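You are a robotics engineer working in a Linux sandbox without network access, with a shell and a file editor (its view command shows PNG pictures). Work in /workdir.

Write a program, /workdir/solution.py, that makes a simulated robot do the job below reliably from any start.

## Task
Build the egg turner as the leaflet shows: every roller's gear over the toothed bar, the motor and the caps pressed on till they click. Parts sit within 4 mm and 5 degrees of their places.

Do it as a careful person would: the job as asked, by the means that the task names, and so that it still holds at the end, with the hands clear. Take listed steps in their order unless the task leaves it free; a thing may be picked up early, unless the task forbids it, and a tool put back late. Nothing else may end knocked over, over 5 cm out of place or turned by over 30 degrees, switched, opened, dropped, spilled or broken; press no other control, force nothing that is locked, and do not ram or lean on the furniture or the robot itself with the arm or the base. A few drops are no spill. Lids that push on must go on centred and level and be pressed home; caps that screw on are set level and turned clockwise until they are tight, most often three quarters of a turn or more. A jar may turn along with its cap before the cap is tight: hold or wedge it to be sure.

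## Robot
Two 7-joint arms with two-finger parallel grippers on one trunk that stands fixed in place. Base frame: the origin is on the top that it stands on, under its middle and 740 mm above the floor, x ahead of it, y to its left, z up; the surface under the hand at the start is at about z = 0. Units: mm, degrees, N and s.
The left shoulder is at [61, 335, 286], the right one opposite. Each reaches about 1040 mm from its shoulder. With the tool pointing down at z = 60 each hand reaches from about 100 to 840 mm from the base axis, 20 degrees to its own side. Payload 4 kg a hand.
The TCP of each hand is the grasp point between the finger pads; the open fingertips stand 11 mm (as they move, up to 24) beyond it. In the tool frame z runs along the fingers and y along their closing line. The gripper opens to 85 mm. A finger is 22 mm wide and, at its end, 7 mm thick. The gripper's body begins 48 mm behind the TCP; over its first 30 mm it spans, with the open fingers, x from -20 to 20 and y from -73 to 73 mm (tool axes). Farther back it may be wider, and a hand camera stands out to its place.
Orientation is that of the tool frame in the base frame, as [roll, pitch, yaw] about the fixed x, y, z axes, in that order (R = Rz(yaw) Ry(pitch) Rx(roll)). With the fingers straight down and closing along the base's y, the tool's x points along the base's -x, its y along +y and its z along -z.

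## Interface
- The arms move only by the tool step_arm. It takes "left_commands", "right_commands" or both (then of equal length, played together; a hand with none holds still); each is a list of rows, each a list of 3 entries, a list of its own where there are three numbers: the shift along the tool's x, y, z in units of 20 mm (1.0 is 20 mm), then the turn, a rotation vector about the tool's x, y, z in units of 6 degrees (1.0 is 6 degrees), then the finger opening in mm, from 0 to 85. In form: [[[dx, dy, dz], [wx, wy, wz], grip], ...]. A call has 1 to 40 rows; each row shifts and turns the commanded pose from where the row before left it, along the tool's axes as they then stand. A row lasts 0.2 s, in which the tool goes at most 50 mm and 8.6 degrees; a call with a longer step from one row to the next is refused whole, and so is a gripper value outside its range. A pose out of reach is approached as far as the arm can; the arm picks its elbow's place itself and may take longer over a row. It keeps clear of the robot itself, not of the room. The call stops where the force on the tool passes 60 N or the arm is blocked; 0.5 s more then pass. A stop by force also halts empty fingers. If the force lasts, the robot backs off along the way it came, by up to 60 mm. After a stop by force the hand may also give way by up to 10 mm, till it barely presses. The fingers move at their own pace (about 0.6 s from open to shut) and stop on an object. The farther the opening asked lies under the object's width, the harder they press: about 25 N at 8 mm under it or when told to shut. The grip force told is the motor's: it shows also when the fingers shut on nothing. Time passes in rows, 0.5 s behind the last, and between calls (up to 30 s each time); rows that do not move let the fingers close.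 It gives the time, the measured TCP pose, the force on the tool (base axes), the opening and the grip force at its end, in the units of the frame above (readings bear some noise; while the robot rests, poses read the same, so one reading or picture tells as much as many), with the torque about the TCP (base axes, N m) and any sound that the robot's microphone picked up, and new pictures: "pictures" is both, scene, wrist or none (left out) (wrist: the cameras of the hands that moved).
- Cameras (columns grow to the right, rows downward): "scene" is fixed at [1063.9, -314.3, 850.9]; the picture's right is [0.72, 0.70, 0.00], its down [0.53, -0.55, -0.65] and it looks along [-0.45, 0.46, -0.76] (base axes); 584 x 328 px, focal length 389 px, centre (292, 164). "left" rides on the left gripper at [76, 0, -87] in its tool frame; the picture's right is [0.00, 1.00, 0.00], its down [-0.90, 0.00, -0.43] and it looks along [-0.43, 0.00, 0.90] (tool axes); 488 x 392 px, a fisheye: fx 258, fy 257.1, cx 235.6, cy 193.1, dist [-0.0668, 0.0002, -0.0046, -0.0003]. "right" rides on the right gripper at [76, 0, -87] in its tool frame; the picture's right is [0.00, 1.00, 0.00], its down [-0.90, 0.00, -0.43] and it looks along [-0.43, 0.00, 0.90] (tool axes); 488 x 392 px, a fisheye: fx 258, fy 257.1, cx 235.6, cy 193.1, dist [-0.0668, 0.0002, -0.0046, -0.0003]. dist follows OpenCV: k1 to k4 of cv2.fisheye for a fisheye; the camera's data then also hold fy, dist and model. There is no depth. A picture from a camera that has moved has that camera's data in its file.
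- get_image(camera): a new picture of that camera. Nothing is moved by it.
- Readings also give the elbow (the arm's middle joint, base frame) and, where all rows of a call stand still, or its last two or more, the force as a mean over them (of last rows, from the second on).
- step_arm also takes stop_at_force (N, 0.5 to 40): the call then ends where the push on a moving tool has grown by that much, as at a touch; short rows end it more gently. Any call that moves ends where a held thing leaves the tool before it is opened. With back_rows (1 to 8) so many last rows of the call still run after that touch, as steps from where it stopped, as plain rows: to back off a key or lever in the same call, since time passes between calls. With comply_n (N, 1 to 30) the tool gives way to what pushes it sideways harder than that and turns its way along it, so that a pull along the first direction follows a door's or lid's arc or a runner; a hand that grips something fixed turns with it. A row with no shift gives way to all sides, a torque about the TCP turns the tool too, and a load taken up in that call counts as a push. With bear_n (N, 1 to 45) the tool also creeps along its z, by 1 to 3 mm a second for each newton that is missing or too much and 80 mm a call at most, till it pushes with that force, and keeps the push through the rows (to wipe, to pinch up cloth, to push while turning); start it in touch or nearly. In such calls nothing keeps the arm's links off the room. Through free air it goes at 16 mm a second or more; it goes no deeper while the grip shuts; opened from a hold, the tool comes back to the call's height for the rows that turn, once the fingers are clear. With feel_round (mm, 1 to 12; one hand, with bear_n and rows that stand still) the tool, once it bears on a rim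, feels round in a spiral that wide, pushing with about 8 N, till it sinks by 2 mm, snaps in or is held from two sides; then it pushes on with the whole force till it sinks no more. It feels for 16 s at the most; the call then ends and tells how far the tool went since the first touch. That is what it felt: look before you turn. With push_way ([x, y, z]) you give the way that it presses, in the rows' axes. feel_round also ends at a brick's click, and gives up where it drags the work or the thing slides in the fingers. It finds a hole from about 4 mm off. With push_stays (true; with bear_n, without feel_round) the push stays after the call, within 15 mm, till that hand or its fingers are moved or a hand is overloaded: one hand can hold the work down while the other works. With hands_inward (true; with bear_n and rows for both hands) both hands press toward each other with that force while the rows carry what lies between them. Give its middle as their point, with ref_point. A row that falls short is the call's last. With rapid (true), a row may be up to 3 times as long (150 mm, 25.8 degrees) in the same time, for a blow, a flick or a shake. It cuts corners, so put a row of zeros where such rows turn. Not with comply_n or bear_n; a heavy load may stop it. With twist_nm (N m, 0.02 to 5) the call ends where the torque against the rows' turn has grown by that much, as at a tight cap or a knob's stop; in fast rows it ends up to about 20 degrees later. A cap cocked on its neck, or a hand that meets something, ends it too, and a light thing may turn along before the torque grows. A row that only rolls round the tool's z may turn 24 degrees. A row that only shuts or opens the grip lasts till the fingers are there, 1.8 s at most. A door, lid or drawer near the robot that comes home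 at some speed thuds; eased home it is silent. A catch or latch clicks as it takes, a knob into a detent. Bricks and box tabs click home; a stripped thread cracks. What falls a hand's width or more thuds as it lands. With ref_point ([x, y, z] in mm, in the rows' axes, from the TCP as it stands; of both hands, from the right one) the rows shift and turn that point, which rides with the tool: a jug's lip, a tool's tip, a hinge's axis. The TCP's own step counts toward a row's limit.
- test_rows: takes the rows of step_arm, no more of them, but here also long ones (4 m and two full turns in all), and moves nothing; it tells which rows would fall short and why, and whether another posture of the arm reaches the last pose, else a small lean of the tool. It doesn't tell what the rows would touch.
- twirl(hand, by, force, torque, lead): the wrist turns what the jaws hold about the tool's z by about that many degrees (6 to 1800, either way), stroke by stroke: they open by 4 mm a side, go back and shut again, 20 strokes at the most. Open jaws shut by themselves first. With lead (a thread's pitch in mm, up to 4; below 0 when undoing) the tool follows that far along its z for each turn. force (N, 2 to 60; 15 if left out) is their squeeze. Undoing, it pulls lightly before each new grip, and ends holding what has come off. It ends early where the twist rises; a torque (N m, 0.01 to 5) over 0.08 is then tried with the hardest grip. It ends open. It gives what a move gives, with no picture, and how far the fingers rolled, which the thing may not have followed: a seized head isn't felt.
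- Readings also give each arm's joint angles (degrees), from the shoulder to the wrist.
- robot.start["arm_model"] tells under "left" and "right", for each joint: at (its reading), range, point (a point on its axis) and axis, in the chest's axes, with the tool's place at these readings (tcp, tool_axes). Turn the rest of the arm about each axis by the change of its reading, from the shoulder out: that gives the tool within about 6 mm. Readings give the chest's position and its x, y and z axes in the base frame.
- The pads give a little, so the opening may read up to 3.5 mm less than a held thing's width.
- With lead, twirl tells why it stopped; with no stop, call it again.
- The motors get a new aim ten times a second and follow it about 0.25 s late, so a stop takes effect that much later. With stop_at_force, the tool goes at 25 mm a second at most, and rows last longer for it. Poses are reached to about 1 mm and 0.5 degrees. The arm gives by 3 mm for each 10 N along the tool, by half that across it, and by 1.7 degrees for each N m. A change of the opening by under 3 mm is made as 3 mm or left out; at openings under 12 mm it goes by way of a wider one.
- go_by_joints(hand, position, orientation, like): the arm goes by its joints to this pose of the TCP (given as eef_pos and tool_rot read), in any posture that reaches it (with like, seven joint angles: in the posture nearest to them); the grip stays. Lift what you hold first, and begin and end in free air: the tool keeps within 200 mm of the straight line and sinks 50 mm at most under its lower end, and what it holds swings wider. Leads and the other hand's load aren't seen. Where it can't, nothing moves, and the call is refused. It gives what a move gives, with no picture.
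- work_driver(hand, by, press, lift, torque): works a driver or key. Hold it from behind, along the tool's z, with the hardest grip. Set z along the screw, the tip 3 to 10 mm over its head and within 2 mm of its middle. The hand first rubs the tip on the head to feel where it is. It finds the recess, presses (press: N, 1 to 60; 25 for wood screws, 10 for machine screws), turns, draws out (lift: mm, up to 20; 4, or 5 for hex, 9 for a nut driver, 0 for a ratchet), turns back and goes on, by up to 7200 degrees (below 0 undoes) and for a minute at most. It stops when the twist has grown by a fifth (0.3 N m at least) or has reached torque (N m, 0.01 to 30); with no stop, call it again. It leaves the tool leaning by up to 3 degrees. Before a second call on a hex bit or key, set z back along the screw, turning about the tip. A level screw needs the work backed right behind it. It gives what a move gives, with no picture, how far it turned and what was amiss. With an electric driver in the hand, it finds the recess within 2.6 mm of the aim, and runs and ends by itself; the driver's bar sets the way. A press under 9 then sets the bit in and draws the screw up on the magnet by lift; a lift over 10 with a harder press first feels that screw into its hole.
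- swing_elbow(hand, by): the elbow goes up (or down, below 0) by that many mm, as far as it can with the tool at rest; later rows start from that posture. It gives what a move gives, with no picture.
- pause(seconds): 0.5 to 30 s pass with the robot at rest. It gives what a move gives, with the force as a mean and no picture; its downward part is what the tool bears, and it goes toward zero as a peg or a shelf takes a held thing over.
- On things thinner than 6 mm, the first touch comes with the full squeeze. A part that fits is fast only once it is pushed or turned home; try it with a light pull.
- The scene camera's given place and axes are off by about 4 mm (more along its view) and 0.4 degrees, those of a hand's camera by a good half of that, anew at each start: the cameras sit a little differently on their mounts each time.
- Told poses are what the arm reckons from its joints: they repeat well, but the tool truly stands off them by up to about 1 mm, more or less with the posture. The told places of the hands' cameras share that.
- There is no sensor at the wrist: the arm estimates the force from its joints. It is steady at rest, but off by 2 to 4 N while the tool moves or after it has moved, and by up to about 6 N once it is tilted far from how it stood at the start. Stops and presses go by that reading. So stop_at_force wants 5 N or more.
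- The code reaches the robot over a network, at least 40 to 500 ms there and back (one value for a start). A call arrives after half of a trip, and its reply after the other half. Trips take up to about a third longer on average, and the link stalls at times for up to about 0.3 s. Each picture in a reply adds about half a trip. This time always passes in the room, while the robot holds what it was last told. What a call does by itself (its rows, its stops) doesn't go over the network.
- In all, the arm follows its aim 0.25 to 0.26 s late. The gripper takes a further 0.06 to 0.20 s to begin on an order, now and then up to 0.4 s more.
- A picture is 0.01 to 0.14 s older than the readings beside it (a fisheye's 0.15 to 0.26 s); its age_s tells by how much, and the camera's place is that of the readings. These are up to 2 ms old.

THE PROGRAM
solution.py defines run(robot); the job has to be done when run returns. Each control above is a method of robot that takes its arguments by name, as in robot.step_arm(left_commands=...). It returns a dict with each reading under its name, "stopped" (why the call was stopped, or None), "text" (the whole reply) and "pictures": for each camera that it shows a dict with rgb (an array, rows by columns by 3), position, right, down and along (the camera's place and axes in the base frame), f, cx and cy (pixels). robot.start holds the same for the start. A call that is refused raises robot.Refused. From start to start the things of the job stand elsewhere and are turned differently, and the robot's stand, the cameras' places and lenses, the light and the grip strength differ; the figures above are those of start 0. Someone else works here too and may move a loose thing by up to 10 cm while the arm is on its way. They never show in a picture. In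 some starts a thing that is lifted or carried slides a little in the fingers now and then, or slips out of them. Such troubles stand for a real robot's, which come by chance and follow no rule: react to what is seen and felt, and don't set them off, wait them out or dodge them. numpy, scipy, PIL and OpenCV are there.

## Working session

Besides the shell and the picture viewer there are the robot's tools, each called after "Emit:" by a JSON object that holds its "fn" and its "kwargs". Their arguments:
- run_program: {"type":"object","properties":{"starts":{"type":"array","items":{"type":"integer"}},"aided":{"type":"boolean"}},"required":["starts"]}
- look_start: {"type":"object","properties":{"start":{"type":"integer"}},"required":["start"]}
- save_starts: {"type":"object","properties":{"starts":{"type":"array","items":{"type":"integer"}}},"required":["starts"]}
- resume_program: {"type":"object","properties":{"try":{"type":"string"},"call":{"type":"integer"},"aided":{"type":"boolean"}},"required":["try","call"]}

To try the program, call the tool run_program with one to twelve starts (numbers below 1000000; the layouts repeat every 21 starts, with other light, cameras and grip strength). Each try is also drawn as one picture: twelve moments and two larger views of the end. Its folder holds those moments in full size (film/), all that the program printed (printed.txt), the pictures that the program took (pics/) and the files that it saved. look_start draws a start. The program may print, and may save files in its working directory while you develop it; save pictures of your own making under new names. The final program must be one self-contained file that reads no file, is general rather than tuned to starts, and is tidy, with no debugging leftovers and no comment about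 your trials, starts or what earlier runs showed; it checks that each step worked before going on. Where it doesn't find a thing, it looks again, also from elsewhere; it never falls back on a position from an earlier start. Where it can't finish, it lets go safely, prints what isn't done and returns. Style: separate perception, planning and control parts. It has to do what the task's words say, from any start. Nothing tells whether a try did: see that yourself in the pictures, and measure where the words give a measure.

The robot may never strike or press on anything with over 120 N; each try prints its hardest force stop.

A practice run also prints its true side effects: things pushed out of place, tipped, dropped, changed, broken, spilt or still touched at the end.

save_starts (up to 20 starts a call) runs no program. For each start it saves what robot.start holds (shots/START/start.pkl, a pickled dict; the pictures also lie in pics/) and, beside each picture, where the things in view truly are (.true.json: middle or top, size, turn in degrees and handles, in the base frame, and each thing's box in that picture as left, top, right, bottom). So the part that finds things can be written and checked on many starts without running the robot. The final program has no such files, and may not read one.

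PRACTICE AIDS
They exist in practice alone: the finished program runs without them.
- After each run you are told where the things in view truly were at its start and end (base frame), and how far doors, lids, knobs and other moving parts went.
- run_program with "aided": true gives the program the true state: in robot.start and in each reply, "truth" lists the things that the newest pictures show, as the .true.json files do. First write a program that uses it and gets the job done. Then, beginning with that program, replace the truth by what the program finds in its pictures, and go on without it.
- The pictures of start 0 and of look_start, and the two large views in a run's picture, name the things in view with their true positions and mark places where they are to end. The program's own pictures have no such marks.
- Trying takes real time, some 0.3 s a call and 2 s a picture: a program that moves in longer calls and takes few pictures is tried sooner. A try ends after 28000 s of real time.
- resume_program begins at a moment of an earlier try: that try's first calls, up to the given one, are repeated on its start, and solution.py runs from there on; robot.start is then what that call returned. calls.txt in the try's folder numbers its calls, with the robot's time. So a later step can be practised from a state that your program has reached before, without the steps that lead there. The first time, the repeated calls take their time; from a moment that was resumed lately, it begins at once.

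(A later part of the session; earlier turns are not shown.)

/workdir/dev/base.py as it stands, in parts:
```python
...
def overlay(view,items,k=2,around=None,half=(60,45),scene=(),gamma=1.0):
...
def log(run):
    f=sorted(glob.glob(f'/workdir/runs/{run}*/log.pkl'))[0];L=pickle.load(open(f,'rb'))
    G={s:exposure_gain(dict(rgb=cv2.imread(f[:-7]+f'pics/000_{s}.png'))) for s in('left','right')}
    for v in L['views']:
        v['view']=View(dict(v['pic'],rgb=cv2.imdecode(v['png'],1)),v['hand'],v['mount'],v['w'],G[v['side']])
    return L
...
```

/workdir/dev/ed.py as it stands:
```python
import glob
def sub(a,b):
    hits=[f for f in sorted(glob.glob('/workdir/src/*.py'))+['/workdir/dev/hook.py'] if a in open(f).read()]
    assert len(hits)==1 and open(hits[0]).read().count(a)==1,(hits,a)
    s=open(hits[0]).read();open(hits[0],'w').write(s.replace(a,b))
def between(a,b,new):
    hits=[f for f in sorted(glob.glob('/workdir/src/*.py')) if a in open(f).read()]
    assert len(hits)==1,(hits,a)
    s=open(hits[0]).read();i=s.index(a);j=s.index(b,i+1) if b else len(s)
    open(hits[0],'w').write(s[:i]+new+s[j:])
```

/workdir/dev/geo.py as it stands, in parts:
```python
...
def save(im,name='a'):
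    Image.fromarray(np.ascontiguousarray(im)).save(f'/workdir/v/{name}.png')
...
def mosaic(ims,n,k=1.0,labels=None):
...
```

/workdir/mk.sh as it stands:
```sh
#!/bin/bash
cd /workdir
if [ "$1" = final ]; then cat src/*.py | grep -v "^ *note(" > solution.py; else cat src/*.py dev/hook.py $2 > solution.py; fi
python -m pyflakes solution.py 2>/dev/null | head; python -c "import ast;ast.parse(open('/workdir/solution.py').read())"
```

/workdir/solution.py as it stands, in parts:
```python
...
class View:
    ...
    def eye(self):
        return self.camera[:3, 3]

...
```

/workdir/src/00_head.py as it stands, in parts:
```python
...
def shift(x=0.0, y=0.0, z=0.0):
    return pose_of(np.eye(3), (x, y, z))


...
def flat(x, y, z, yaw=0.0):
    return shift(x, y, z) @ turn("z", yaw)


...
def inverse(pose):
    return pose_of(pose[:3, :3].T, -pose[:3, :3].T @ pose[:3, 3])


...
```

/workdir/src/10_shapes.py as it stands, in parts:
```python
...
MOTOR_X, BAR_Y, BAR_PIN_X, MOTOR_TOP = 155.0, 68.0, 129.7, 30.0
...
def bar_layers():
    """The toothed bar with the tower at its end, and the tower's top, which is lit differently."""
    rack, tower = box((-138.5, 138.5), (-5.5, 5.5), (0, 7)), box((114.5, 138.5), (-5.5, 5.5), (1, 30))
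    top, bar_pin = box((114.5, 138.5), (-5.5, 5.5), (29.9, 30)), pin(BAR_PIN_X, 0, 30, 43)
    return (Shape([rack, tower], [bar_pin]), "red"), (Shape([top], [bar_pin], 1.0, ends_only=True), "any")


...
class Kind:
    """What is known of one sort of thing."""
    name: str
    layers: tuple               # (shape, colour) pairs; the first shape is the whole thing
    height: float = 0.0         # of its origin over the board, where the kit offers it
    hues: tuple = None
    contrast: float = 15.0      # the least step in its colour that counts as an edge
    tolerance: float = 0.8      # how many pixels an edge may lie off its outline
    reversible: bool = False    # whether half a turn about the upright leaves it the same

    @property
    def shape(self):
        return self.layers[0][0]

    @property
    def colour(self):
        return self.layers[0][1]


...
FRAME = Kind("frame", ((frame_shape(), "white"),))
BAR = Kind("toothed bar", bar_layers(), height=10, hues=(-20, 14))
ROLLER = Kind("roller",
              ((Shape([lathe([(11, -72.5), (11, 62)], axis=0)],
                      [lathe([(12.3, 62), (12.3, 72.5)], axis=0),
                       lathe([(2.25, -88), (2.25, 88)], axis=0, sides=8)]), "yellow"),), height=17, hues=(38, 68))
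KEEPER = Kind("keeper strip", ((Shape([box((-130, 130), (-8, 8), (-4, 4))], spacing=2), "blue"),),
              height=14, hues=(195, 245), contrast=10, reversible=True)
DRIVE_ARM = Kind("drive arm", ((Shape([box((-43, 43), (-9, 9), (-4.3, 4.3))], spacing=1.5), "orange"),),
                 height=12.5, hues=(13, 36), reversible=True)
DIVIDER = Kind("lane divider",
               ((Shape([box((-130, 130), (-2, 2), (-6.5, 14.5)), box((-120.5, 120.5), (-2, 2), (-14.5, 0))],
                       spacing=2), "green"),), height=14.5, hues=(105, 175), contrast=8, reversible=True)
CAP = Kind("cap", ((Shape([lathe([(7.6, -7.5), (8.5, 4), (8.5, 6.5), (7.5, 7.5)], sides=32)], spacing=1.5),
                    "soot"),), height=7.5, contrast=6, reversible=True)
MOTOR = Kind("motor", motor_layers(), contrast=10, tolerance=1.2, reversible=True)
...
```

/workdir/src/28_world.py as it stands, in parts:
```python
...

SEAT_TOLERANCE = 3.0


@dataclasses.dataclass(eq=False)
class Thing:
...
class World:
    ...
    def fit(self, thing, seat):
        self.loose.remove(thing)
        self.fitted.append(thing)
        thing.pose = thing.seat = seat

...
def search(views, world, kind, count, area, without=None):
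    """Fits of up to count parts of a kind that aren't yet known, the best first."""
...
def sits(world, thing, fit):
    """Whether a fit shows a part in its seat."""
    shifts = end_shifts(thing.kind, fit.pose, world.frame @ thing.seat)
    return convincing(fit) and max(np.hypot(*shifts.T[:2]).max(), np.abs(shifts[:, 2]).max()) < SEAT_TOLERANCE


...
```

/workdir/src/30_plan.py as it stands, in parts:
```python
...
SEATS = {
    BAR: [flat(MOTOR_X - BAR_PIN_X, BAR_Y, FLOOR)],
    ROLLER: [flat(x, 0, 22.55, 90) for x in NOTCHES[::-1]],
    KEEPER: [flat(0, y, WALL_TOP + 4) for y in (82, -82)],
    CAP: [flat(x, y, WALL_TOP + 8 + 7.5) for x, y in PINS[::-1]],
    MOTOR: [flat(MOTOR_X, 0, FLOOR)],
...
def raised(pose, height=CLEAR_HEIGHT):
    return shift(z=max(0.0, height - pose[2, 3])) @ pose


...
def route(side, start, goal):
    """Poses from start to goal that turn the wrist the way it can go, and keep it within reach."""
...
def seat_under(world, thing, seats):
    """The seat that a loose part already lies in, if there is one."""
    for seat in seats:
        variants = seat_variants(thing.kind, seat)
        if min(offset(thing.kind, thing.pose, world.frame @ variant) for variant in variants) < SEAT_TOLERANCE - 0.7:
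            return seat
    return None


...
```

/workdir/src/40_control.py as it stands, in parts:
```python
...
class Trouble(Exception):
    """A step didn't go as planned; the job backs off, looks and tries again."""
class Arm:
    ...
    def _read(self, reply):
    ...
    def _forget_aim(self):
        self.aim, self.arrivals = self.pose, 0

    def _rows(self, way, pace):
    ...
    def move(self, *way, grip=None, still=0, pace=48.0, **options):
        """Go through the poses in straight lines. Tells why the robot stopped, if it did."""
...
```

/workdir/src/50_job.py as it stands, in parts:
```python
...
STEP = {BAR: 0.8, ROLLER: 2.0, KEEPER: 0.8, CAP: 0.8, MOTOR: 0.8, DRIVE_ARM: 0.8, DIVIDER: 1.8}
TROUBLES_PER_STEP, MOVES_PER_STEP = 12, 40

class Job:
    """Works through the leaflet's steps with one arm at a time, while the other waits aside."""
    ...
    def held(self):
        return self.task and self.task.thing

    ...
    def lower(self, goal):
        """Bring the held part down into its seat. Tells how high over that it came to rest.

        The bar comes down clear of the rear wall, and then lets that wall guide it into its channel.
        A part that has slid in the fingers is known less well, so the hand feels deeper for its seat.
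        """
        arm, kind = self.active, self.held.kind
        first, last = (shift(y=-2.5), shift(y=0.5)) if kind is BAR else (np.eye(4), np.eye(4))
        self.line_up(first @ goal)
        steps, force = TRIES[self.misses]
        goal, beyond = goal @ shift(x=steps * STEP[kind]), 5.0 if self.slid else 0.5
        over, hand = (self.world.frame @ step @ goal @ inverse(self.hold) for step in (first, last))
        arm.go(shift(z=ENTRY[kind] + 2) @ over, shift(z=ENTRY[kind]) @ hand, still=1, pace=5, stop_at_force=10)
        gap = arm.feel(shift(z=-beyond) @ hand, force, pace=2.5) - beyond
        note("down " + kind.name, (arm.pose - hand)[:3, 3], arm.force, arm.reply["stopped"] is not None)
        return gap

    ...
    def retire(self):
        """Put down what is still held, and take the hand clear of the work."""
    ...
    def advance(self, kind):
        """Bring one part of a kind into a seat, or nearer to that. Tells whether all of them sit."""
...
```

```bash
cd /workdir/dev; cat > e.py <<'E'
from ed import *
sub("""    reversible: bool = False    # whether half a turn about the upright leaves it the same
""","""    reversible: bool = False    # whether half a turn about the upright leaves it the same
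    play: float = 3.0           # how far off its seat it may seem to be while it sits there
""")
sub('bar_layers(), height=10, hues=(-20, 14))','bar_layers(), height=10, hues=(-20, 14), play=4)')
sub('''axis=0, sides=8)]), "yellow"),), height=17, hues=(38, 68))''','''axis=0, sides=8)]), "yellow"),),
              height=17, hues=(38, 68), play=5)''')
sub("height=12.5, hues=(13, 36), reversible=True)","height=12.5, hues=(13, 36), contrast=7, tolerance=1.0, reversible=True)")
sub("SEAT_TOLERANCE = 3.0\n\n\n","")
sub("np.abs(shifts[:, 2]).max()) < SEAT_TOLERANCE","np.abs(shifts[:, 2]).max()) < thing.kind.play")
sub("< SEAT_TOLERANCE - 0.7:","< 0.75 * thing.kind.play:")
sub("""        first, last = (shift(y=-2.5), shift(y=0.5)) if kind is BAR else (np.eye(4), np.eye(4))
""","""        first, last = BAR_APPROACH if kind is BAR else (np.eye(4), np.eye(4))
""")
sub("""TROUBLES_PER_STEP, MOVES_PER_STEP""","""# The bar comes down clear of the rear wall. Then it leans on that wall, its free end first, to find its channel.
BAR_APPROACH = shift(y=-2.5), flat(MOTOR_X, BAR_Y + 0.5, 0, -0.35) @ shift(-MOTOR_X, -BAR_Y)
TROUBLES_PER_STEP, MOVES_PER_STEP""")
sub("""        The bar comes down clear of the rear wall, and then lets that wall guide it into its channel.
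""","")
E
python e.py
cat > drop_hook.py <<'E'


# ---- dev: drops on purpose ----
_DROP=dict(rng=None,left={})
_CHANCE={BAR:2,ROLLER:2,KEEPER:2,CAP:3,MOTOR:2,DRIVE_ARM:2,DIVIDER:2}
_insert=Job.insert
def _ins(s):
    arm,kind=s.active,s.held.kind
    if _DROP['rng'] is None: _DROP['rng']=np.random.default_rng(int(abs(arm.robot.start['left_eef_pos'][0])*10+abs(arm.robot.start['right_eef_pos'][1])*1000));_DROP['left']=dict(_CHANCE)
    rng=_DROP['rng']
    if s.misses==0 and _DROP['left'][kind]>0 and (kind not in (ROLLER,CAP) or rng.random()<0.6):
        _DROP['left'][kind]-=1
        hand=s.world.frame@s.task.goal@inverse(s.hold)
        start,end=raised(arm.pose),raised(hand)
        rows=arm._rows([start,start]+route(arm.side,start,end),48)
        k=int(rng.integers(0,max(1,min(len(rows)-2,9))));rows=rows[:k+3]
        for r in rows[k:]: r[2]=min(85,s.task.grasp.width+12)
        arm._read(arm.robot.step_arm(**{arm.side+'_commands':rows}));arm._forget_aim()
        arm.move(grip=0,still=1)
        print('  DROP',kind.name,'row',k,np.round(arm.pose[:3,3]))
        raise Trouble('dropped')
    return _insert(s)
Job.insert=_ins
TROUBLES_PER_STEP=7
_persist=Job.persist
def _per(s,action,*a):
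    try: _persist(s,action,*a)
    except Trouble as t:
        print('GAVE UP',action.__name__,[x.name for x in a])
        if s.task: s.retire()
        if a and a[0] in (BAR,MOTOR):
            th=Thing(a[0],None);s.world.loose=[t for t in s.world.loose if t.kind is not a[0]]+[th];s.world.fit(th,SEATS[a[0]][0])
            _DROP['skip']=True
Job.persist=_per
_cb=Job.centre_bar
Job.centre_bar=lambda s: True if _DROP.get('skip') else _cb(s)
_cc=Job.conclude
Job.conclude=lambda s: s.advance(DIVIDER) if _DROP.get('skip') else _cc(s)
E
cd ..; ./mk.sh dev dev/drop_hook.py
```

```text
(no output)
```

Emit:
{"fn": "run_program", "kwargs": {"starts": [111,105,108,2005,2057,2029], "aided": true}}

```text
start 111: the program ran to its end; ended at 1443 s after 474 calls; force stops 0; side effects: et motor on the floor; picture: runs/020_start111/film.png
truly, at the start (base frame, mm): toothed bar middle [581.0, 380.0, 41.0], turned 180.0 degrees; egg roller middle [710.0, -135.0, 26.0], turned 180.0 degrees; egg roller middle [658.0, -135.0, 26.0], turned 180.0 degrees; egg roller middle [606.0, -135.0, 26.0], turned 180.0 degrees; egg roller middle [554.0, -135.0, 26.0], turned 180.0 degrees; egg roller middle [502.0, -135.0, 26.0], turned 180.0 degrees; egg roller middle [450.0, -135.0, 26.0], turned 180.0 degrees; keeper strip middle [580.0, 430.0, 23.0], turned 180.0 degrees; lane divider middle [580.0, 532.0, 24.0], turned 180.0 degrees; keeper strip middle [580.0, 482.0, 23.0], turned 180.0 degrees; lane divider middle [580.0, 578.0, 24.0], turned 180.0 degrees; drive arm middle [690.0, 300.0, 22.0], turned 90.0 degrees; push cap middle [682.0, 48.0, 17.0], turned 35.0 degrees; push cap middle [619.0, -22.0, 17.0], turned -114.0 degrees; push cap middle [719.0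, 50.0, 17.0], turned 53.0 degrees; push cap middle [739.0, 86.0, 17.0], turned 126.0 degrees
truly, at the end (base frame, mm): toothed bar middle [597.0, 339.0, 26.0], turned 165.0 degrees; egg roller middle [531.0, 60.0, 33.0], turned 90.0 degrees; egg roller middle [531.0, 96.0, 33.0], turned 90.0 degrees; egg roller middle [532.0, 132.0, 33.0], turned 90.0 degrees; egg roller middle [532.0, 240.0, 33.0], turned 90.0 degrees; egg roller middle [533.0, 204.0, 33.0], turned -90.0 degrees; egg roller middle [532.0, 168.0, 33.0], turned 90.0 degrees; keeper strip middle [449.0, 149.0, 47.0], turned 90.0 degrees; lane divider middle [534.0, 365.0, 26.0], turned 146.0 degrees; keeper strip middle [613.0, 149.0, 47.0], turned 90.0 degrees; lane divider middle [511.0, 149.0, 61.0], turned 90.0 degrees; drive arm middle [686.0, 306.0, 23.0], turned 108.0 degrees; push cap middle [613.0, 267.0, 59.0], turned 66.0 degrees; push cap middle [449.0, 267.0, 59.0], turned -56.0 degrees; push cap middle [449.0, 33.0, 59.0], turned 80.0 degrees; push cap middle [613.0, 33.0, 59.0], turned 147.0 degrees
 0.5 1.00/1.00/100
  check lane divider 0.98/0.86/351 [0.7 0.3 1.3] [1.6 0.3 1.3]
[c445 v196 t1347] survey 
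Trouble: no lane divider is in sight.
[c450 v200 t1363] recover 
[c452 v200 t1371] survey 
Trouble: no lane divider is in sight.
[c457 v204 t1387] recover 
[c459 v204 t1396] survey 
Trouble: no lane divider is in sight.
[c464 v208 t1411] recover 
[c466 v208 t1418] survey 
Trouble: no lane divider is in sight.
[c471 v212 t1434] recover 
GAVE UP <lambda> []
The egg turner is built.
cpu 345

start 105: the program ran to its end; ended at 1326 s after 524 calls; force stops 0; side effects: none; picture: runs/020_start105/film.png
truly, at the start (base frame, mm): toothed bar middle [581.0, 380.0, 41.0], turned 180.0 degrees; egg roller middle [710.0, -135.0, 26.0], turned 180.0 degrees; egg roller middle [658.0, -135.0, 26.0], turned 180.0 degrees; egg roller middle [606.0, -135.0, 26.0], turned 180.0 degrees; egg roller middle [554.0, -135.0, 26.0], turned 180.0 degrees; egg roller middle [502.0, -135.0, 26.0], turned 180.0 degrees; egg roller middle [450.0, -135.0, 26.0], turned 180.0 degrees; keeper strip middle [580.0, 430.0, 23.0], turned 180.0 degrees; lane divider middle [580.0, 532.0, 24.0], turned 180.0 degrees; keeper strip middle [580.0, 482.0, 23.0], turned 180.0 degrees; lane divider middle [580.0, 578.0, 24.0], turned 180.0 degrees; drive arm middle [690.0, 300.0, 22.0], turned 90.0 degrees; push cap middle [662.0, -22.0, 17.0], turned -104.0 degrees; push cap middle [609.0, -22.0, 17.0], turned 85.0 degrees; push cap middle [757.0, 59.0, 8.0], turned 86.0 degrees; push cap middle [758.0, 156.0, 8.0], turned -93.0 degrees
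truly, at the end (base frame, mm): toothed bar middle [585.0, 344.0, 26.0], turned 161.0 degrees; egg roller middle [533.0, 61.0, 33.0], turned 90.0 degrees; egg roller middle [532.0, 98.0, 33.0], turned 90.0 degrees; egg roller middle [532.0, 134.0, 33.0], turned 90.0 degrees; egg roller middle [532.0, 241.0, 33.0], turned -90.0 degrees; egg roller middle [533.0, 205.0, 33.0], turned 90.0 degrees; egg roller middle [532.0, 169.0, 33.0], turned 90.0 degrees; keeper strip middle [449.0, 151.0, 47.0], turned 90.0 degrees; lane divider middle [511.0, 151.0, 61.0], turned 90.0 degrees; keeper strip middle [613.0, 150.0, 47.0], turned 90.0 degrees; lane divider middle [561.0, 151.0, 61.0], turned 90.0 degrees; drive arm middle [690.0, 300.0, 22.0], turned 90.0 degrees; push cap middle [613.0, 268.0, 59.0], turned -58.0 degrees; push cap middle [449.0, 268.0, 59.0], turned 145.0 degrees; push cap middle [449.0, 34.0, 59.0], turned 57.0 degrees; push cap middle [613.0, 34.0, 59.0], turned -49.0 degrees
0/106  [-0.5  0.  -0.1 -0.   0.1 -0. ]
  down lane divider [ 0.4 -0.1  0.3] [-1.3  0.9  1.5] False
  gap 0.4 0.98/1.00/106
  check lane divider 0.95/1.00/351 [ 0.6 -0.7 -0.1] [-0.2 -0.7 -0.3]
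[c510 v211 t1298] pick left lane divider cost 0.0 [581. 578.  25.]
  held 0.93/1.00/106  [-0.4  0.  -0.1 -0.   0.1  0. ]
  down lane divider [ 0.9 -0.1  1.1] [-1.6  0.2  4.8] False
  gap 1.4 0.98/1.00/106
  check lane divider 0.98/0.82/351 [ 0.6 -0.3 -0.3] [ 1.1 -0.3 -0.2]
The egg turner is built.
cpu 254

start 108: the program ran to its end; ended at 1467 s after 515 calls; force stops 0; side effects: none; picture: runs/020_start108/film.png
truly, at the start (base frame, mm): toothed bar middle [630.0, 330.0, 41.0], turned -180.0 degrees; egg roller middle [761.0, -185.0, 26.0], turned -180.0 degrees; egg roller middle [709.0, -185.0, 26.0], turned -180.0 degrees; egg roller middle [657.0, -185.0, 26.0], turned -180.0 degrees; egg roller middle [605.0, -185.0, 26.0], turned -180.0 degrees; egg roller middle [553.0, -185.0, 26.0], turned -180.0 degrees; egg roller middle [501.0, -185.0, 26.0], turned -180.0 degrees; keeper strip middle [630.0, 380.0, 23.0], turned -180.0 degrees; lane divider middle [630.0, 482.0, 24.0], turned -180.0 degrees; keeper strip middle [630.0, 432.0, 23.0], turned -180.0 degrees; lane divider middle [630.0, 528.0, 24.0], turned -180.0 degrees; drive arm middle [740.0, 250.0, 22.0], turned 90.0 degrees; push cap middle [765.0, -63.0, 17.0], turned -17.0 degrees; push cap middle [780.0, 156.0, 17.0], turned 160.0 degrees; push cap middle [723.0, -20.0, 17.0], turned -63.0 degrees; push cap middle [759.0, 292.0, 17.0], turned -75.0 degrees
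truly, at the end (base frame, mm): toothed bar middle [633.0, 300.0, 25.0], turned 165.0 degrees; egg roller middle [581.0, 8.0, 33.0], turned 90.0 degrees; egg roller middle [582.0, 44.0, 33.0], turned 90.0 degrees; egg roller middle [581.0, 80.0, 33.0], turned 90.0 degrees; egg roller middle [582.0, 116.0, 33.0], turned 90.0 degrees; egg roller middle [582.0, 152.0, 33.0], turned 90.0 degrees; egg roller middle [582.0, 188.0, 33.0], turned 90.0 degrees; keeper strip middle [568.0, 286.0, 17.0], turned 165.0 degrees; lane divider middle [561.0, 98.0, 61.0], turned 90.0 degrees; keeper strip middle [630.0, 432.0, 23.0], turned -180.0 degrees; lane divider middle [610.0, 97.0, 61.0], turned 90.0 degrees; drive arm middle [740.0, 250.0, 22.0], turned 91.0 degrees; push cap middle [662.0, -19.0, 59.0], turned -32.0 degrees; push cap middle [498.0, 215.0, 59.0], turned 171.0 degrees; push cap middle [662.0, 215.0, 59.0], turned -32.0 degrees; push cap middle [498.0, -19.0, 59.0], turned -61.0 degrees
99/1.00/105  [ 0.2 -0.1 -0.   0.   0.1 -0. ]
  down lane divider [ 0.5  0.2 -0.1] [0.  1.3 0.8] False
  gap 0.5 1.00/1.00/105
  check lane divider 0.86/0.75/398 [ 0.4 -0.3  0.3] [ 1.1 -0.3  0.7]
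[c501 v212 t1437] pick left lane divider cost 0.0 [630. 528.  23.]
  held 0.99/1.00/105  [ 0.  -0.1 -0.1  0.   0.1 -0. ]
  down lane divider [-0.  -0.7 -0.3] [0.8 2.5 0. ] False
  gap 0.0 1.00/1.00/105
  check lane divider 0.98/1.00/351 [ 0.1 -0.6  0.4] [-0.1 -0.6  0.6]
The egg turner is built.
cpu 350

start 2005: the program ran to its end; ended at 1761 s after 590 calls; force stops 0; side effects: none; picture: runs/020_start2005/film.png
truly, at the start (base frame, mm): toothed bar middle [581.0, 380.0, 41.0], turned 180.0 degrees; egg roller middle [710.0, -135.0, 26.0], turned 180.0 degrees; egg roller middle [658.0, -135.0, 26.0], turned 180.0 degrees; egg roller middle [606.0, -135.0, 26.0], turned 180.0 degrees; egg roller middle [554.0, -135.0, 26.0], turned 180.0 degrees; egg roller middle [502.0, -135.0, 26.0], turned 180.0 degrees; egg roller middle [450.0, -135.0, 26.0], turned 180.0 degrees; keeper strip middle [580.0, 430.0, 23.0], turned 180.0 degrees; lane divider middle [580.0, 532.0, 24.0], turned 180.0 degrees; keeper strip middle [580.0, 482.0, 23.0], turned 180.0 degrees; lane divider middle [580.0, 578.0, 24.0], turned 180.0 degrees; drive arm middle [690.0, 300.0, 22.0], turned 90.0 degrees; push cap middle [751.0, 182.0, 8.0], turned -90.0 degrees; push cap middle [739.0, -10.0, 17.0], turned -24.0 degrees; push cap middle [635.0, -22.0, 17.0], turned 121.0 degrees; push cap middle [709.0, 235.0, 17.0], turned 72.0 degrees
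truly, at the end (base frame, mm): toothed bar middle [600.0, 367.0, 14.0], turned 166.0 degrees; egg roller middle [532.0, 60.0, 33.0], turned 90.0 degrees; egg roller middle [532.0, 97.0, 33.0], turned 90.0 degrees; egg roller middle [532.0, 133.0, 33.0], turned 90.0 degrees; egg roller middle [531.0, 204.0, 33.0], turned 90.0 degrees; egg roller middle [531.0, 169.0, 33.0], turned 90.0 degrees; egg roller middle [532.0, 240.0, 33.0], turned 90.0 degrees; keeper strip middle [449.0, 150.0, 47.0], turned 90.0 degrees; lane divider middle [542.0, 381.0, 42.0], turned 120.0 degrees; keeper strip middle [613.0, 149.0, 47.0], turned 90.0 degrees; lane divider middle [511.0, 150.0, 61.0], turned 90.0 degrees; drive arm middle [690.0, 301.0, 22.0], turned 92.0 degrees; push cap middle [448.0, 33.0, 59.0], turned 160.0 degrees; push cap middle [613.0, 267.0, 59.0], turned 59.0 degrees; push cap middle [449.0, 267.0, 59.0], turned 165.0 degrees; push cap middle [537.0, 259.0, 21.0], turned 49.0 degrees
00/103
  check lane divider 0.86/0.83/395 [ 0.8 -0.3  1.3] [ 0.9 -0.3  1.4]
[c558 v230 t1632] survey 
Trouble: no lane divider is in sight.
[c563 v234 t1648] recover 
[c565 v234 t1662] survey 
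Trouble: a lane divider isn't where it was.
[c573 v241 t1699] recover 
[c575 v241 t1703] survey 
Trouble: no lane divider is in sight.
[c580 v245 t1717] recover 
[c582 v245 t1730] survey 
Trouble: no lane divider is in sight.
[c587 v249 t1745] recover 
GAVE UP <lambda> []
The egg turner is built.
cpu 398

start 2057: the program ran to its end; ended at 1365 s after 487 calls; force stops 0; side effects: none; picture: runs/020_start2057/film.png
truly, at the start (base frame, mm): toothed bar middle [580.0, 380.0, 41.0], turned -180.0 degrees; egg roller middle [711.0, -135.0, 26.0], turned -180.0 degrees; egg roller middle [659.0, -135.0, 26.0], turned -180.0 degrees; egg roller middle [607.0, -135.0, 26.0], turned -180.0 degrees; egg roller middle [555.0, -135.0, 26.0], turned -180.0 degrees; egg roller middle [503.0, -135.0, 26.0], turned -180.0 degrees; egg roller middle [451.0, -135.0, 26.0], turned -180.0 degrees; keeper strip middle [580.0, 430.0, 23.0], turned -180.0 degrees; lane divider middle [580.0, 532.0, 24.0], turned -180.0 degrees; keeper strip middle [580.0, 482.0, 23.0], turned -180.0 degrees; lane divider middle [580.0, 578.0, 24.0], turned -180.0 degrees; drive arm middle [690.0, 300.0, 22.0], turned 90.0 degrees; push cap middle [734.0, 105.0, 17.0], turned -3.0 degrees; push cap middle [725.0, -24.0, 17.0], turned -23.0 degrees; push cap middle [683.0, 43.0, 17.0], turned 104.0 degrees; push cap middle [715.0, 169.0, 17.0], turned -55.0 degrees
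truly, at the end (base frame, mm): toothed bar middle [578.0, 371.0, 15.0], turned 174.0 degrees; egg roller middle [531.0, 60.0, 33.0], turned 90.0 degrees; egg roller middle [531.0, 97.0, 33.0], turned 90.0 degrees; egg roller middle [532.0, 133.0, 33.0], turned 90.0 degrees; egg roller middle [532.0, 241.0, 33.0], turned -90.0 degrees; egg roller middle [532.0, 204.0, 33.0], turned 90.0 degrees; egg roller middle [532.0, 169.0, 33.0], turned 90.0 degrees; keeper strip middle [527.0, 342.0, 17.0], turned 173.0 degrees; lane divider middle [560.0, 441.0, 26.0], turned 160.0 degrees; keeper strip middle [580.0, 482.0, 23.0], turned -180.0 degrees; lane divider middle [553.0, 456.0, 31.0], turned 156.0 degrees; drive arm middle [690.0, 298.0, 22.0], turned 96.0 degrees; push cap middle [449.0, 267.0, 59.0], turned 13.0 degrees; push cap middle [613.0, 267.0, 59.0], turned 10.0 degrees; push cap middle [538.0, 221.0, 41.0], turned -138.0 degrees; push cap middle [575.0, 224.0, 41.0], turned -20.0 degrees
.  23.]
  DROP lane divider row 6 [568. 382. 140.]
Trouble: dropped.
[c452 v196 t1255] recover 
Trouble: a lane divider isn't where it was.
[c459 v199 t1267] recover 
[c461 v199 t1271] survey 
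Trouble: a lane divider isn't where it was.
[c470 v206 t1303] recover 
[c472 v206 t1307] survey 
Trouble: no lane divider is in sight.
[c477 v210 t1319] recover 
[c479 v210 t1333] survey 
Trouble: no lane divider is in sight.
[c484 v214 t1347] recover 
GAVE UP <lambda> []
The egg turner is built.
cpu 354

start 2029: the program ran to its end; ended at 1515 s after 505 calls; force stops 0; side effects: et motor on the floor; picture: runs/020_start2029/film.png
truly, at the start (base frame, mm): toothed bar middle [581.0, 380.0, 41.0], turned 180.0 degrees; egg roller middle [710.0, -135.0, 26.0], turned 180.0 degrees; egg roller middle [658.0, -135.0, 26.0], turned 180.0 degrees; egg roller middle [606.0, -135.0, 26.0], turned 180.0 degrees; egg roller middle [554.0, -135.0, 26.0], turned 180.0 degrees; egg roller middle [502.0, -135.0, 26.0], turned 180.0 degrees; egg roller middle [450.0, -135.0, 26.0], turned 180.0 degrees; keeper strip middle [580.0, 430.0, 23.0], turned 180.0 degrees; lane divider middle [580.0, 532.0, 24.0], turned 180.0 degrees; keeper strip middle [580.0, 482.0, 23.0], turned 180.0 degrees; lane divider middle [580.0, 578.0, 24.0], turned 180.0 degrees; drive arm middle [690.0, 300.0, 22.0], turned 90.0 degrees; push cap middle [678.0, 98.0, 17.0], turned 88.0 degrees; push cap middle [635.0, -19.0, 17.0], turned -123.0 degrees; push cap middle [702.0, 332.0, 17.0], turned 160.0 degrees; push cap middle [649.0, 336.0, 17.0], turned -108.0 degrees
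truly, at the end (base frame, mm): toothed bar middle [594.0, 334.0, 18.0], turned 155.0 degrees; egg roller middle [532.0, 60.0, 33.0], turned 90.0 degrees; egg roller middle [531.0, 96.0, 33.0], turned 90.0 degrees; egg roller middle [531.0, 132.0, 33.0], turned 90.0 degrees; egg roller middle [531.0, 240.0, 33.0], turned 90.0 degrees; egg roller middle [531.0, 204.0, 33.0], turned 90.0 degrees; egg roller middle [532.0, 168.0, 33.0], turned 90.0 degrees; keeper strip middle [449.0, 150.0, 47.0], turned 90.0 degrees; lane divider middle [549.0, 345.0, 25.0], turned 148.0 degrees; keeper strip middle [613.0, 149.0, 47.0], turned 90.0 degrees; lane divider middle [511.0, 150.0, 61.0], turned 90.0 degrees; drive arm middle [691.0, 299.0, 22.0], turned 84.0 degrees; push cap middle [449.0, 267.0, 59.0], turned 105.0 degrees; push cap middle [612.0, 33.0, 59.0], turned -118.0 degrees; push cap middle [448.0, 33.0, 59.0], turned -142.0 degrees; push cap middle [613.0, 266.0, 60.0], turned 178.0 degrees
1.00/1.00/70
  check lane divider 0.85/0.83/415 [ 1.1 -0.2  1.5] [ 1.3 -0.2  1.4]
[c476 v202 t1412] survey 
Trouble: no lane divider is in sight.
[c481 v206 t1430] recover 
[c483 v206 t1439] survey 
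Trouble: no lane divider is in sight.
[c488 v210 t1455] recover 
[c490 v210 t1464] survey 
Trouble: no lane divider is in sight.
[c495 v214 t1480] recover 
[c497 v214 t1488] survey 
Trouble: no lane divider is in sight.
[c502 v218 t1504] recover 
GAVE UP <lambda> []
The egg turner is built.
cpu 280
```

```bash
cd /workdir; for s in 111 105 108 2005 2057 2029; do echo "== $s"; grep -E "DROP|Trouble|GAVE" runs/020_start$s/printed.txt | grep -v "dropped" | sed 's/Trouble: //' | cut -c1-46 | uniq -c | awk '{$1=$1};1' | tr '\n' ';' | cut -c1-1700; echo; done
```

```text
== 111
1 DROP toothed bar row 7 [459. 338. 141.];4 a toothed bar isn't where it was.;1 no toothed bar is in sight.;1 a toothed bar isn't where it was.;1 GAVE UP advance ['toothed bar'];1 DROP roller row 7 [513. 44. 139.];1 DROP keeper strip row 0 [617. 430. 140.];1 DROP keeper strip row 3 [578. 357. 140.];1 DROP cap row 0 [736. 88. 141.];1 the left arm didn't arrive: stopped in row 4 (;1 DROP motor row 2 [741. 238. 140.];1 a motor isn't where it was.;4 no motor is in sight.;1 GAVE UP advance ['motor'];1 DROP lane divider row 8 [550. 279. 140.];1 a lane divider isn't where it was.;1 DROP lane divider row 1 [603. 545. 139.];4 no lane divider is in sight.;1 GAVE UP <lambda> [];

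== 105
1 DROP toothed bar row 6 [460. 344. 140.];1 a toothed bar isn't where it was.;1 the frame isn't in sight.;1 a toothed bar isn't where it was.;1 no toothed bar is in sight.;1 the frame isn't in sight.;1 a toothed bar isn't where it was.;1 GAVE UP advance ['toothed bar'];1 DROP roller row 8 [535. 93. 139.];1 DROP roller row 6 [625. -48. 139.];1 DROP keeper strip row 2 [592. 381. 140.];1 DROP keeper strip row 2 [591. 387. 139.];1 DROP motor row 6 [641. 141. 140.];1 DROP motor row 4 [587. 170. 140.];1 a motor isn't where it was.;4 no motor is in sight.;1 GAVE UP advance ['motor'];1 DROP lane divider row 4 [580. 406. 140.];1 DROP lane divider row 0 [603. 480. 140.];3 the lane divider didn't go down into its place;

== 108
1 DROP toothed bar row 4 [509. 303. 140.];6 a toothed bar isn't where it was.;1 GAVE UP advance ['toothed bar'];1 DROP roller row 3 [ 518. -104. 141.];1 DROP roller row 0 [ 497. -155. 140.];1 DROP keeper strip row 6 [583. 222. 140.];1 the fingers met something over the keeper stri;5 the fingers didn't shut on the keeper strip.;1 GAVE UP advance ['keeper strip'];1 DROP cap row 4 [636. 187. 140.];1 DROP cap row 0 [723. 170. 141.];1 DROP cap row 2 [659. 184. 140.];1 DROP motor row 5 [592. 9. 140.];1 a motor isn't where it was.;5 no motor is in sight.;1 GAVE UP advance ['motor'];1 DROP lane divider row 1 [650. 446. 140.];1 DROP lane divider row 2 [642. 412. 140.];

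== 2005
1 DROP toothed bar row 0 [456. 380. 140.];1 DROP toothed bar row 7 [459. 340. 140.];1 a toothed bar isn't where it was.;1 no toothed bar is in sight.;2 a toothed bar isn't where it was.;1 no toothed bar is in sight.;1 GAVE UP advance ['toothed bar'];1 DROP roller row 3 [473. -33. 140.];1 DROP roller row 2 [472. -68. 140.];1 DROP keeper strip row 2 [590. 382. 139.];1 DROP keeper strip row 0 [616. 431. 140.];1 DROP cap row 8 [449. 268. 140.];1 the fingers met something over the cap.;1 a cap isn't where it was.;1 DROP cap row 7 [636. 207. 140.];1 DROP cap row 1 [532. -93. 140.];1 no cap is in sight.;1 the cap has been moved.;1 GAVE UP advance ['cap'];1 DROP motor row 3 [548. -41. 140.];1 DROP motor row 7 [543. 67. 140.];1 a motor isn't where it was.;4 no motor is in sight.;1 GAVE UP advance ['motor'];1 DROP lane divider row 8 [544. 258. 140.];1 a lane divider isn't where it was.;1 DROP lane divider row 1 [602. 544. 140.];1 no lane divider is in sight.;1 a lane divider isn't where it was.;2 no lane divider is in sight.;1 GAVE UP <lambda> [];

== 2057
1 DROP toothed bar row 4 [458. 355. 140.];6 a toothed bar isn't where it was.;1 GAVE UP advance ['toothed bar'];1 DROP roller row 8 [536. 93. 140.];1 DROP roller row 3 [532. 146. 140.];1 DROP keeper strip row 7 [518. 246. 140.];1 the left arm didn't arrive: stopped in row 5 (;5 the fingers met something over the keeper stri;1 GAVE UP advance ['keeper strip'];1 DROP cap row 6 [516. 242. 140.];1 a cap isn't where it was.;1 DROP cap row 8 [495. 222. 140.];1 a cap isn't where it was.;1 DROP cap row 4 [682. 102. 140.];2 a cap isn't where it was.;1 GAVE UP advance ['cap'];1 DROP motor row 1 [689. 231. 140.];1 DROP motor row 5 [656. 245. 140.];1 DROP lane divider row 5 [573. 374. 140.];1 a lane divider isn't where it was.;1 DROP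 lane divider row 6 [568. 382. 140.];2 a lane divider isn't where it was.;2 no lane divider is in sight.;1 GAVE UP <lambda> [];

== 2029
1 DROP toothed bar row 6 [460. 344. 140.];5 the toothed bar has been moved.;1 the fingers didn't shut on the toothed bar.;1 GAVE UP advance ['toothed bar'];1 DROP roller row 6 [512. 16. 140.];1 DROP roller row 1 [591. -49. 140.];1 DROP keeper strip row 0 [617. 429. 140.];1 DROP keeper strip row 4 [563. 324. 140.];1 DROP cap row 4 [624. 124. 140.];1 a cap isn't where it was.;1 DROP cap row 1 [617. 33. 140.];1 DROP cap row 1 [617. 32. 140.];1 a cap isn't where it was.;1 DROP motor row 2 [704. 186. 140.];1 a motor isn't where it was.;5 no motor is in sight.;1 GAVE UP advance ['motor'];1 DROP lane divider row 2 [596. 470. 140.];1 DROP lane divider row 8 [546. 256. 140.];1 a lane divider isn't where it was.;4 no lane divider is in sight.;1 GAVE UP <lambda> [];
```

```bash
cd /workdir/dev; cat > t.py <<'E'
from base import *
import re
ims=[];lab=[]
for s in (111,105,108,2005,2057,2029):
    r='020_start%d'%s;L=log(r);txt=open(f'/workdir/runs/{r}/printed.txt').read().split('\n')
    for i,l in enumerate(txt):
        if 'DROP' in l and 'bar' in l:
            v=int(re.search(r' v(\d+)',txt[i+2]).group(1));V=L['views'][v]
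            print(s,l,[(t.get('centre',t.get('top')),t.get('yaw'),t.get('tilt')) for t in V['truth'] if 'bar' in t['name']])
            ims.append(overlay(V['view'],[],k=1,gamma=0.9));lab.append('%d v%d'%(s,v))
save(mosaic(ims,4,labels=lab))
print(V['truth'][0])
E
python t.py | cut -c1-320
```

```text
111   DROP toothed bar row 7 [459. 338. 141.] [([597.0, 340.0, 26.0], 166.0, 90)]
105   DROP toothed bar row 6 [460. 344. 140.] [([585.0, 344.0, 26.0], 161.0, 90)]
108   DROP toothed bar row 4 [509. 303. 140.] [([635.0, 308.0, 24.0], 166.0, 90)]
2005   DROP toothed bar row 0 [456. 380. 140.] [([579.0, 380.0, 41.0], 180.0, 0)]
2005   DROP toothed bar row 7 [459. 340. 140.] [([590.0, 345.0, 26.0], 165.0, 90)]
2057   DROP toothed bar row 4 [458. 355. 140.] [([578.0, 371.0, 15.0], 174.0, 90)]
2029   DROP toothed bar row 6 [460. 344. 140.] [([592.0, 332.0, 16.0], 153.0, 100)]
{'name': 'toothed bar', 'centre': [592.0, 332.0, 16.0], 'size': [277.0, 11.0, 43.0], 'yaw': 153.0, 'tilt': 100, 'foot_top_z': [7.0, 25.0]}
```

View /workdir/v/a.png

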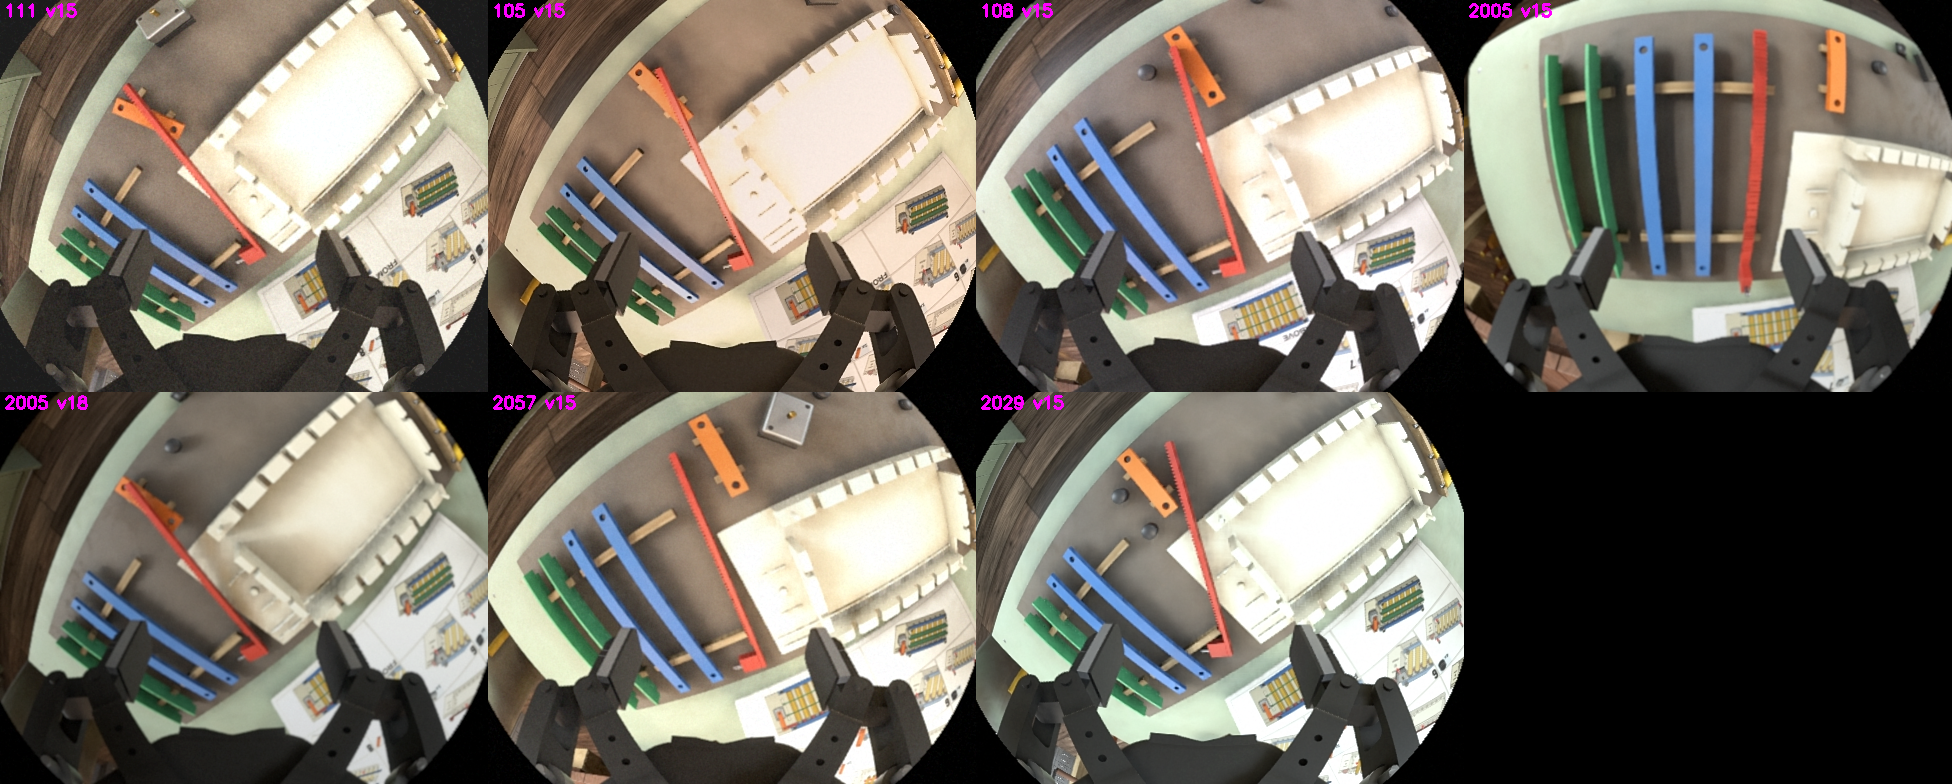

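```bash
cd /workdir/dev; cat > t.py <<'E'
from base import *
import re,sys
ims=[];lab=[];word=sys.argv[1]
for s in (111,105,108,2005,2057,2029):
    r='020_start%d'%s;L=log(r);txt=open(f'/workdir/runs/{r}/printed.txt').read().split('\n')
    for i,l in enumerate(txt):
        if 'DROP' in l and word in l:
            v=int(re.search(r' v(\d+)',txt[i+2]).group(1));V=L['views'][v]
            print(s,'v',v,l[7:],[(np.array(t.get('centre',t.get('top'))).astype(int).tolist(),t.get('yaw'),t.get('tilt')) for t in V['truth'] if word in t['name']])
            ims.append(overlay(V['view'],[],k=1,gamma=0.9)[:330]);lab.append('%d v%d'%(s,v))
save(mosaic(ims,4,labels=lab))
E
python t.py divider | cut -c1-220
```

```text
111 v 178 lane divider row 8 [550. 279. 140.] [([534, 365, 26], 146.0, 89), ([580, 578, 24], -180.0, 0)]
111 v 187 lane divider row 1 [603. 545. 139.] [([534, 365, 26], 146.0, 89), ([580, 578, 24], 180.0, 0)]
105 v 188 lane divider row 4 [580. 406. 140.] [([573, 485, 34], 168.0, 0), ([580, 578, 24], 180.0, 0)]
105 v 193 lane divider row 0 [603. 480. 140.] [([574, 485, 34], 168.0, 0), ([580, 578, 24], 180.0, 0)]
108 v 196 lane divider row 1 [650. 446. 140.] [([628, 482, 24], 180.0, 0), ([630, 528, 24], -180.0, 0)]
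108 v 201 lane divider row 2 [642. 412. 140.] [([629, 482, 24], -180.0, 0), ([630, 528, 24], -180.0, 0)]
2005 v 213 lane divider row 8 [544. 258. 140.] [([542, 381, 42], 120.0, 106), ([580, 578, 24], 180.0, 0)]
2005 v 221 lane divider row 1 [602. 544. 140.] [([542, 381, 42], 120.0, 106), ([581, 578, 24], 180.0, 0)]
2057 v 190 lane divider row 5 [573. 374. 140.] [([560, 441, 26], 160.0, 95), ([580, 578, 24], -180.0, 0)]
2057 v 196 lane divider row 6 [568. 382. 140.] [([560, 441, 26], 160.0, 95), ([553, 456, 31], 156.0, 95)]
2029 v 187 lane divider row 2 [596. 470. 140.] [([584, 532, 24], 180.0, 0), ([580, 578, 24], 180.0, 0)]
2029 v 192 lane divider row 8 [546. 256. 140.] [([549, 345, 25], 148.0, 94), ([580, 578, 24], 180.0, 0)]
```

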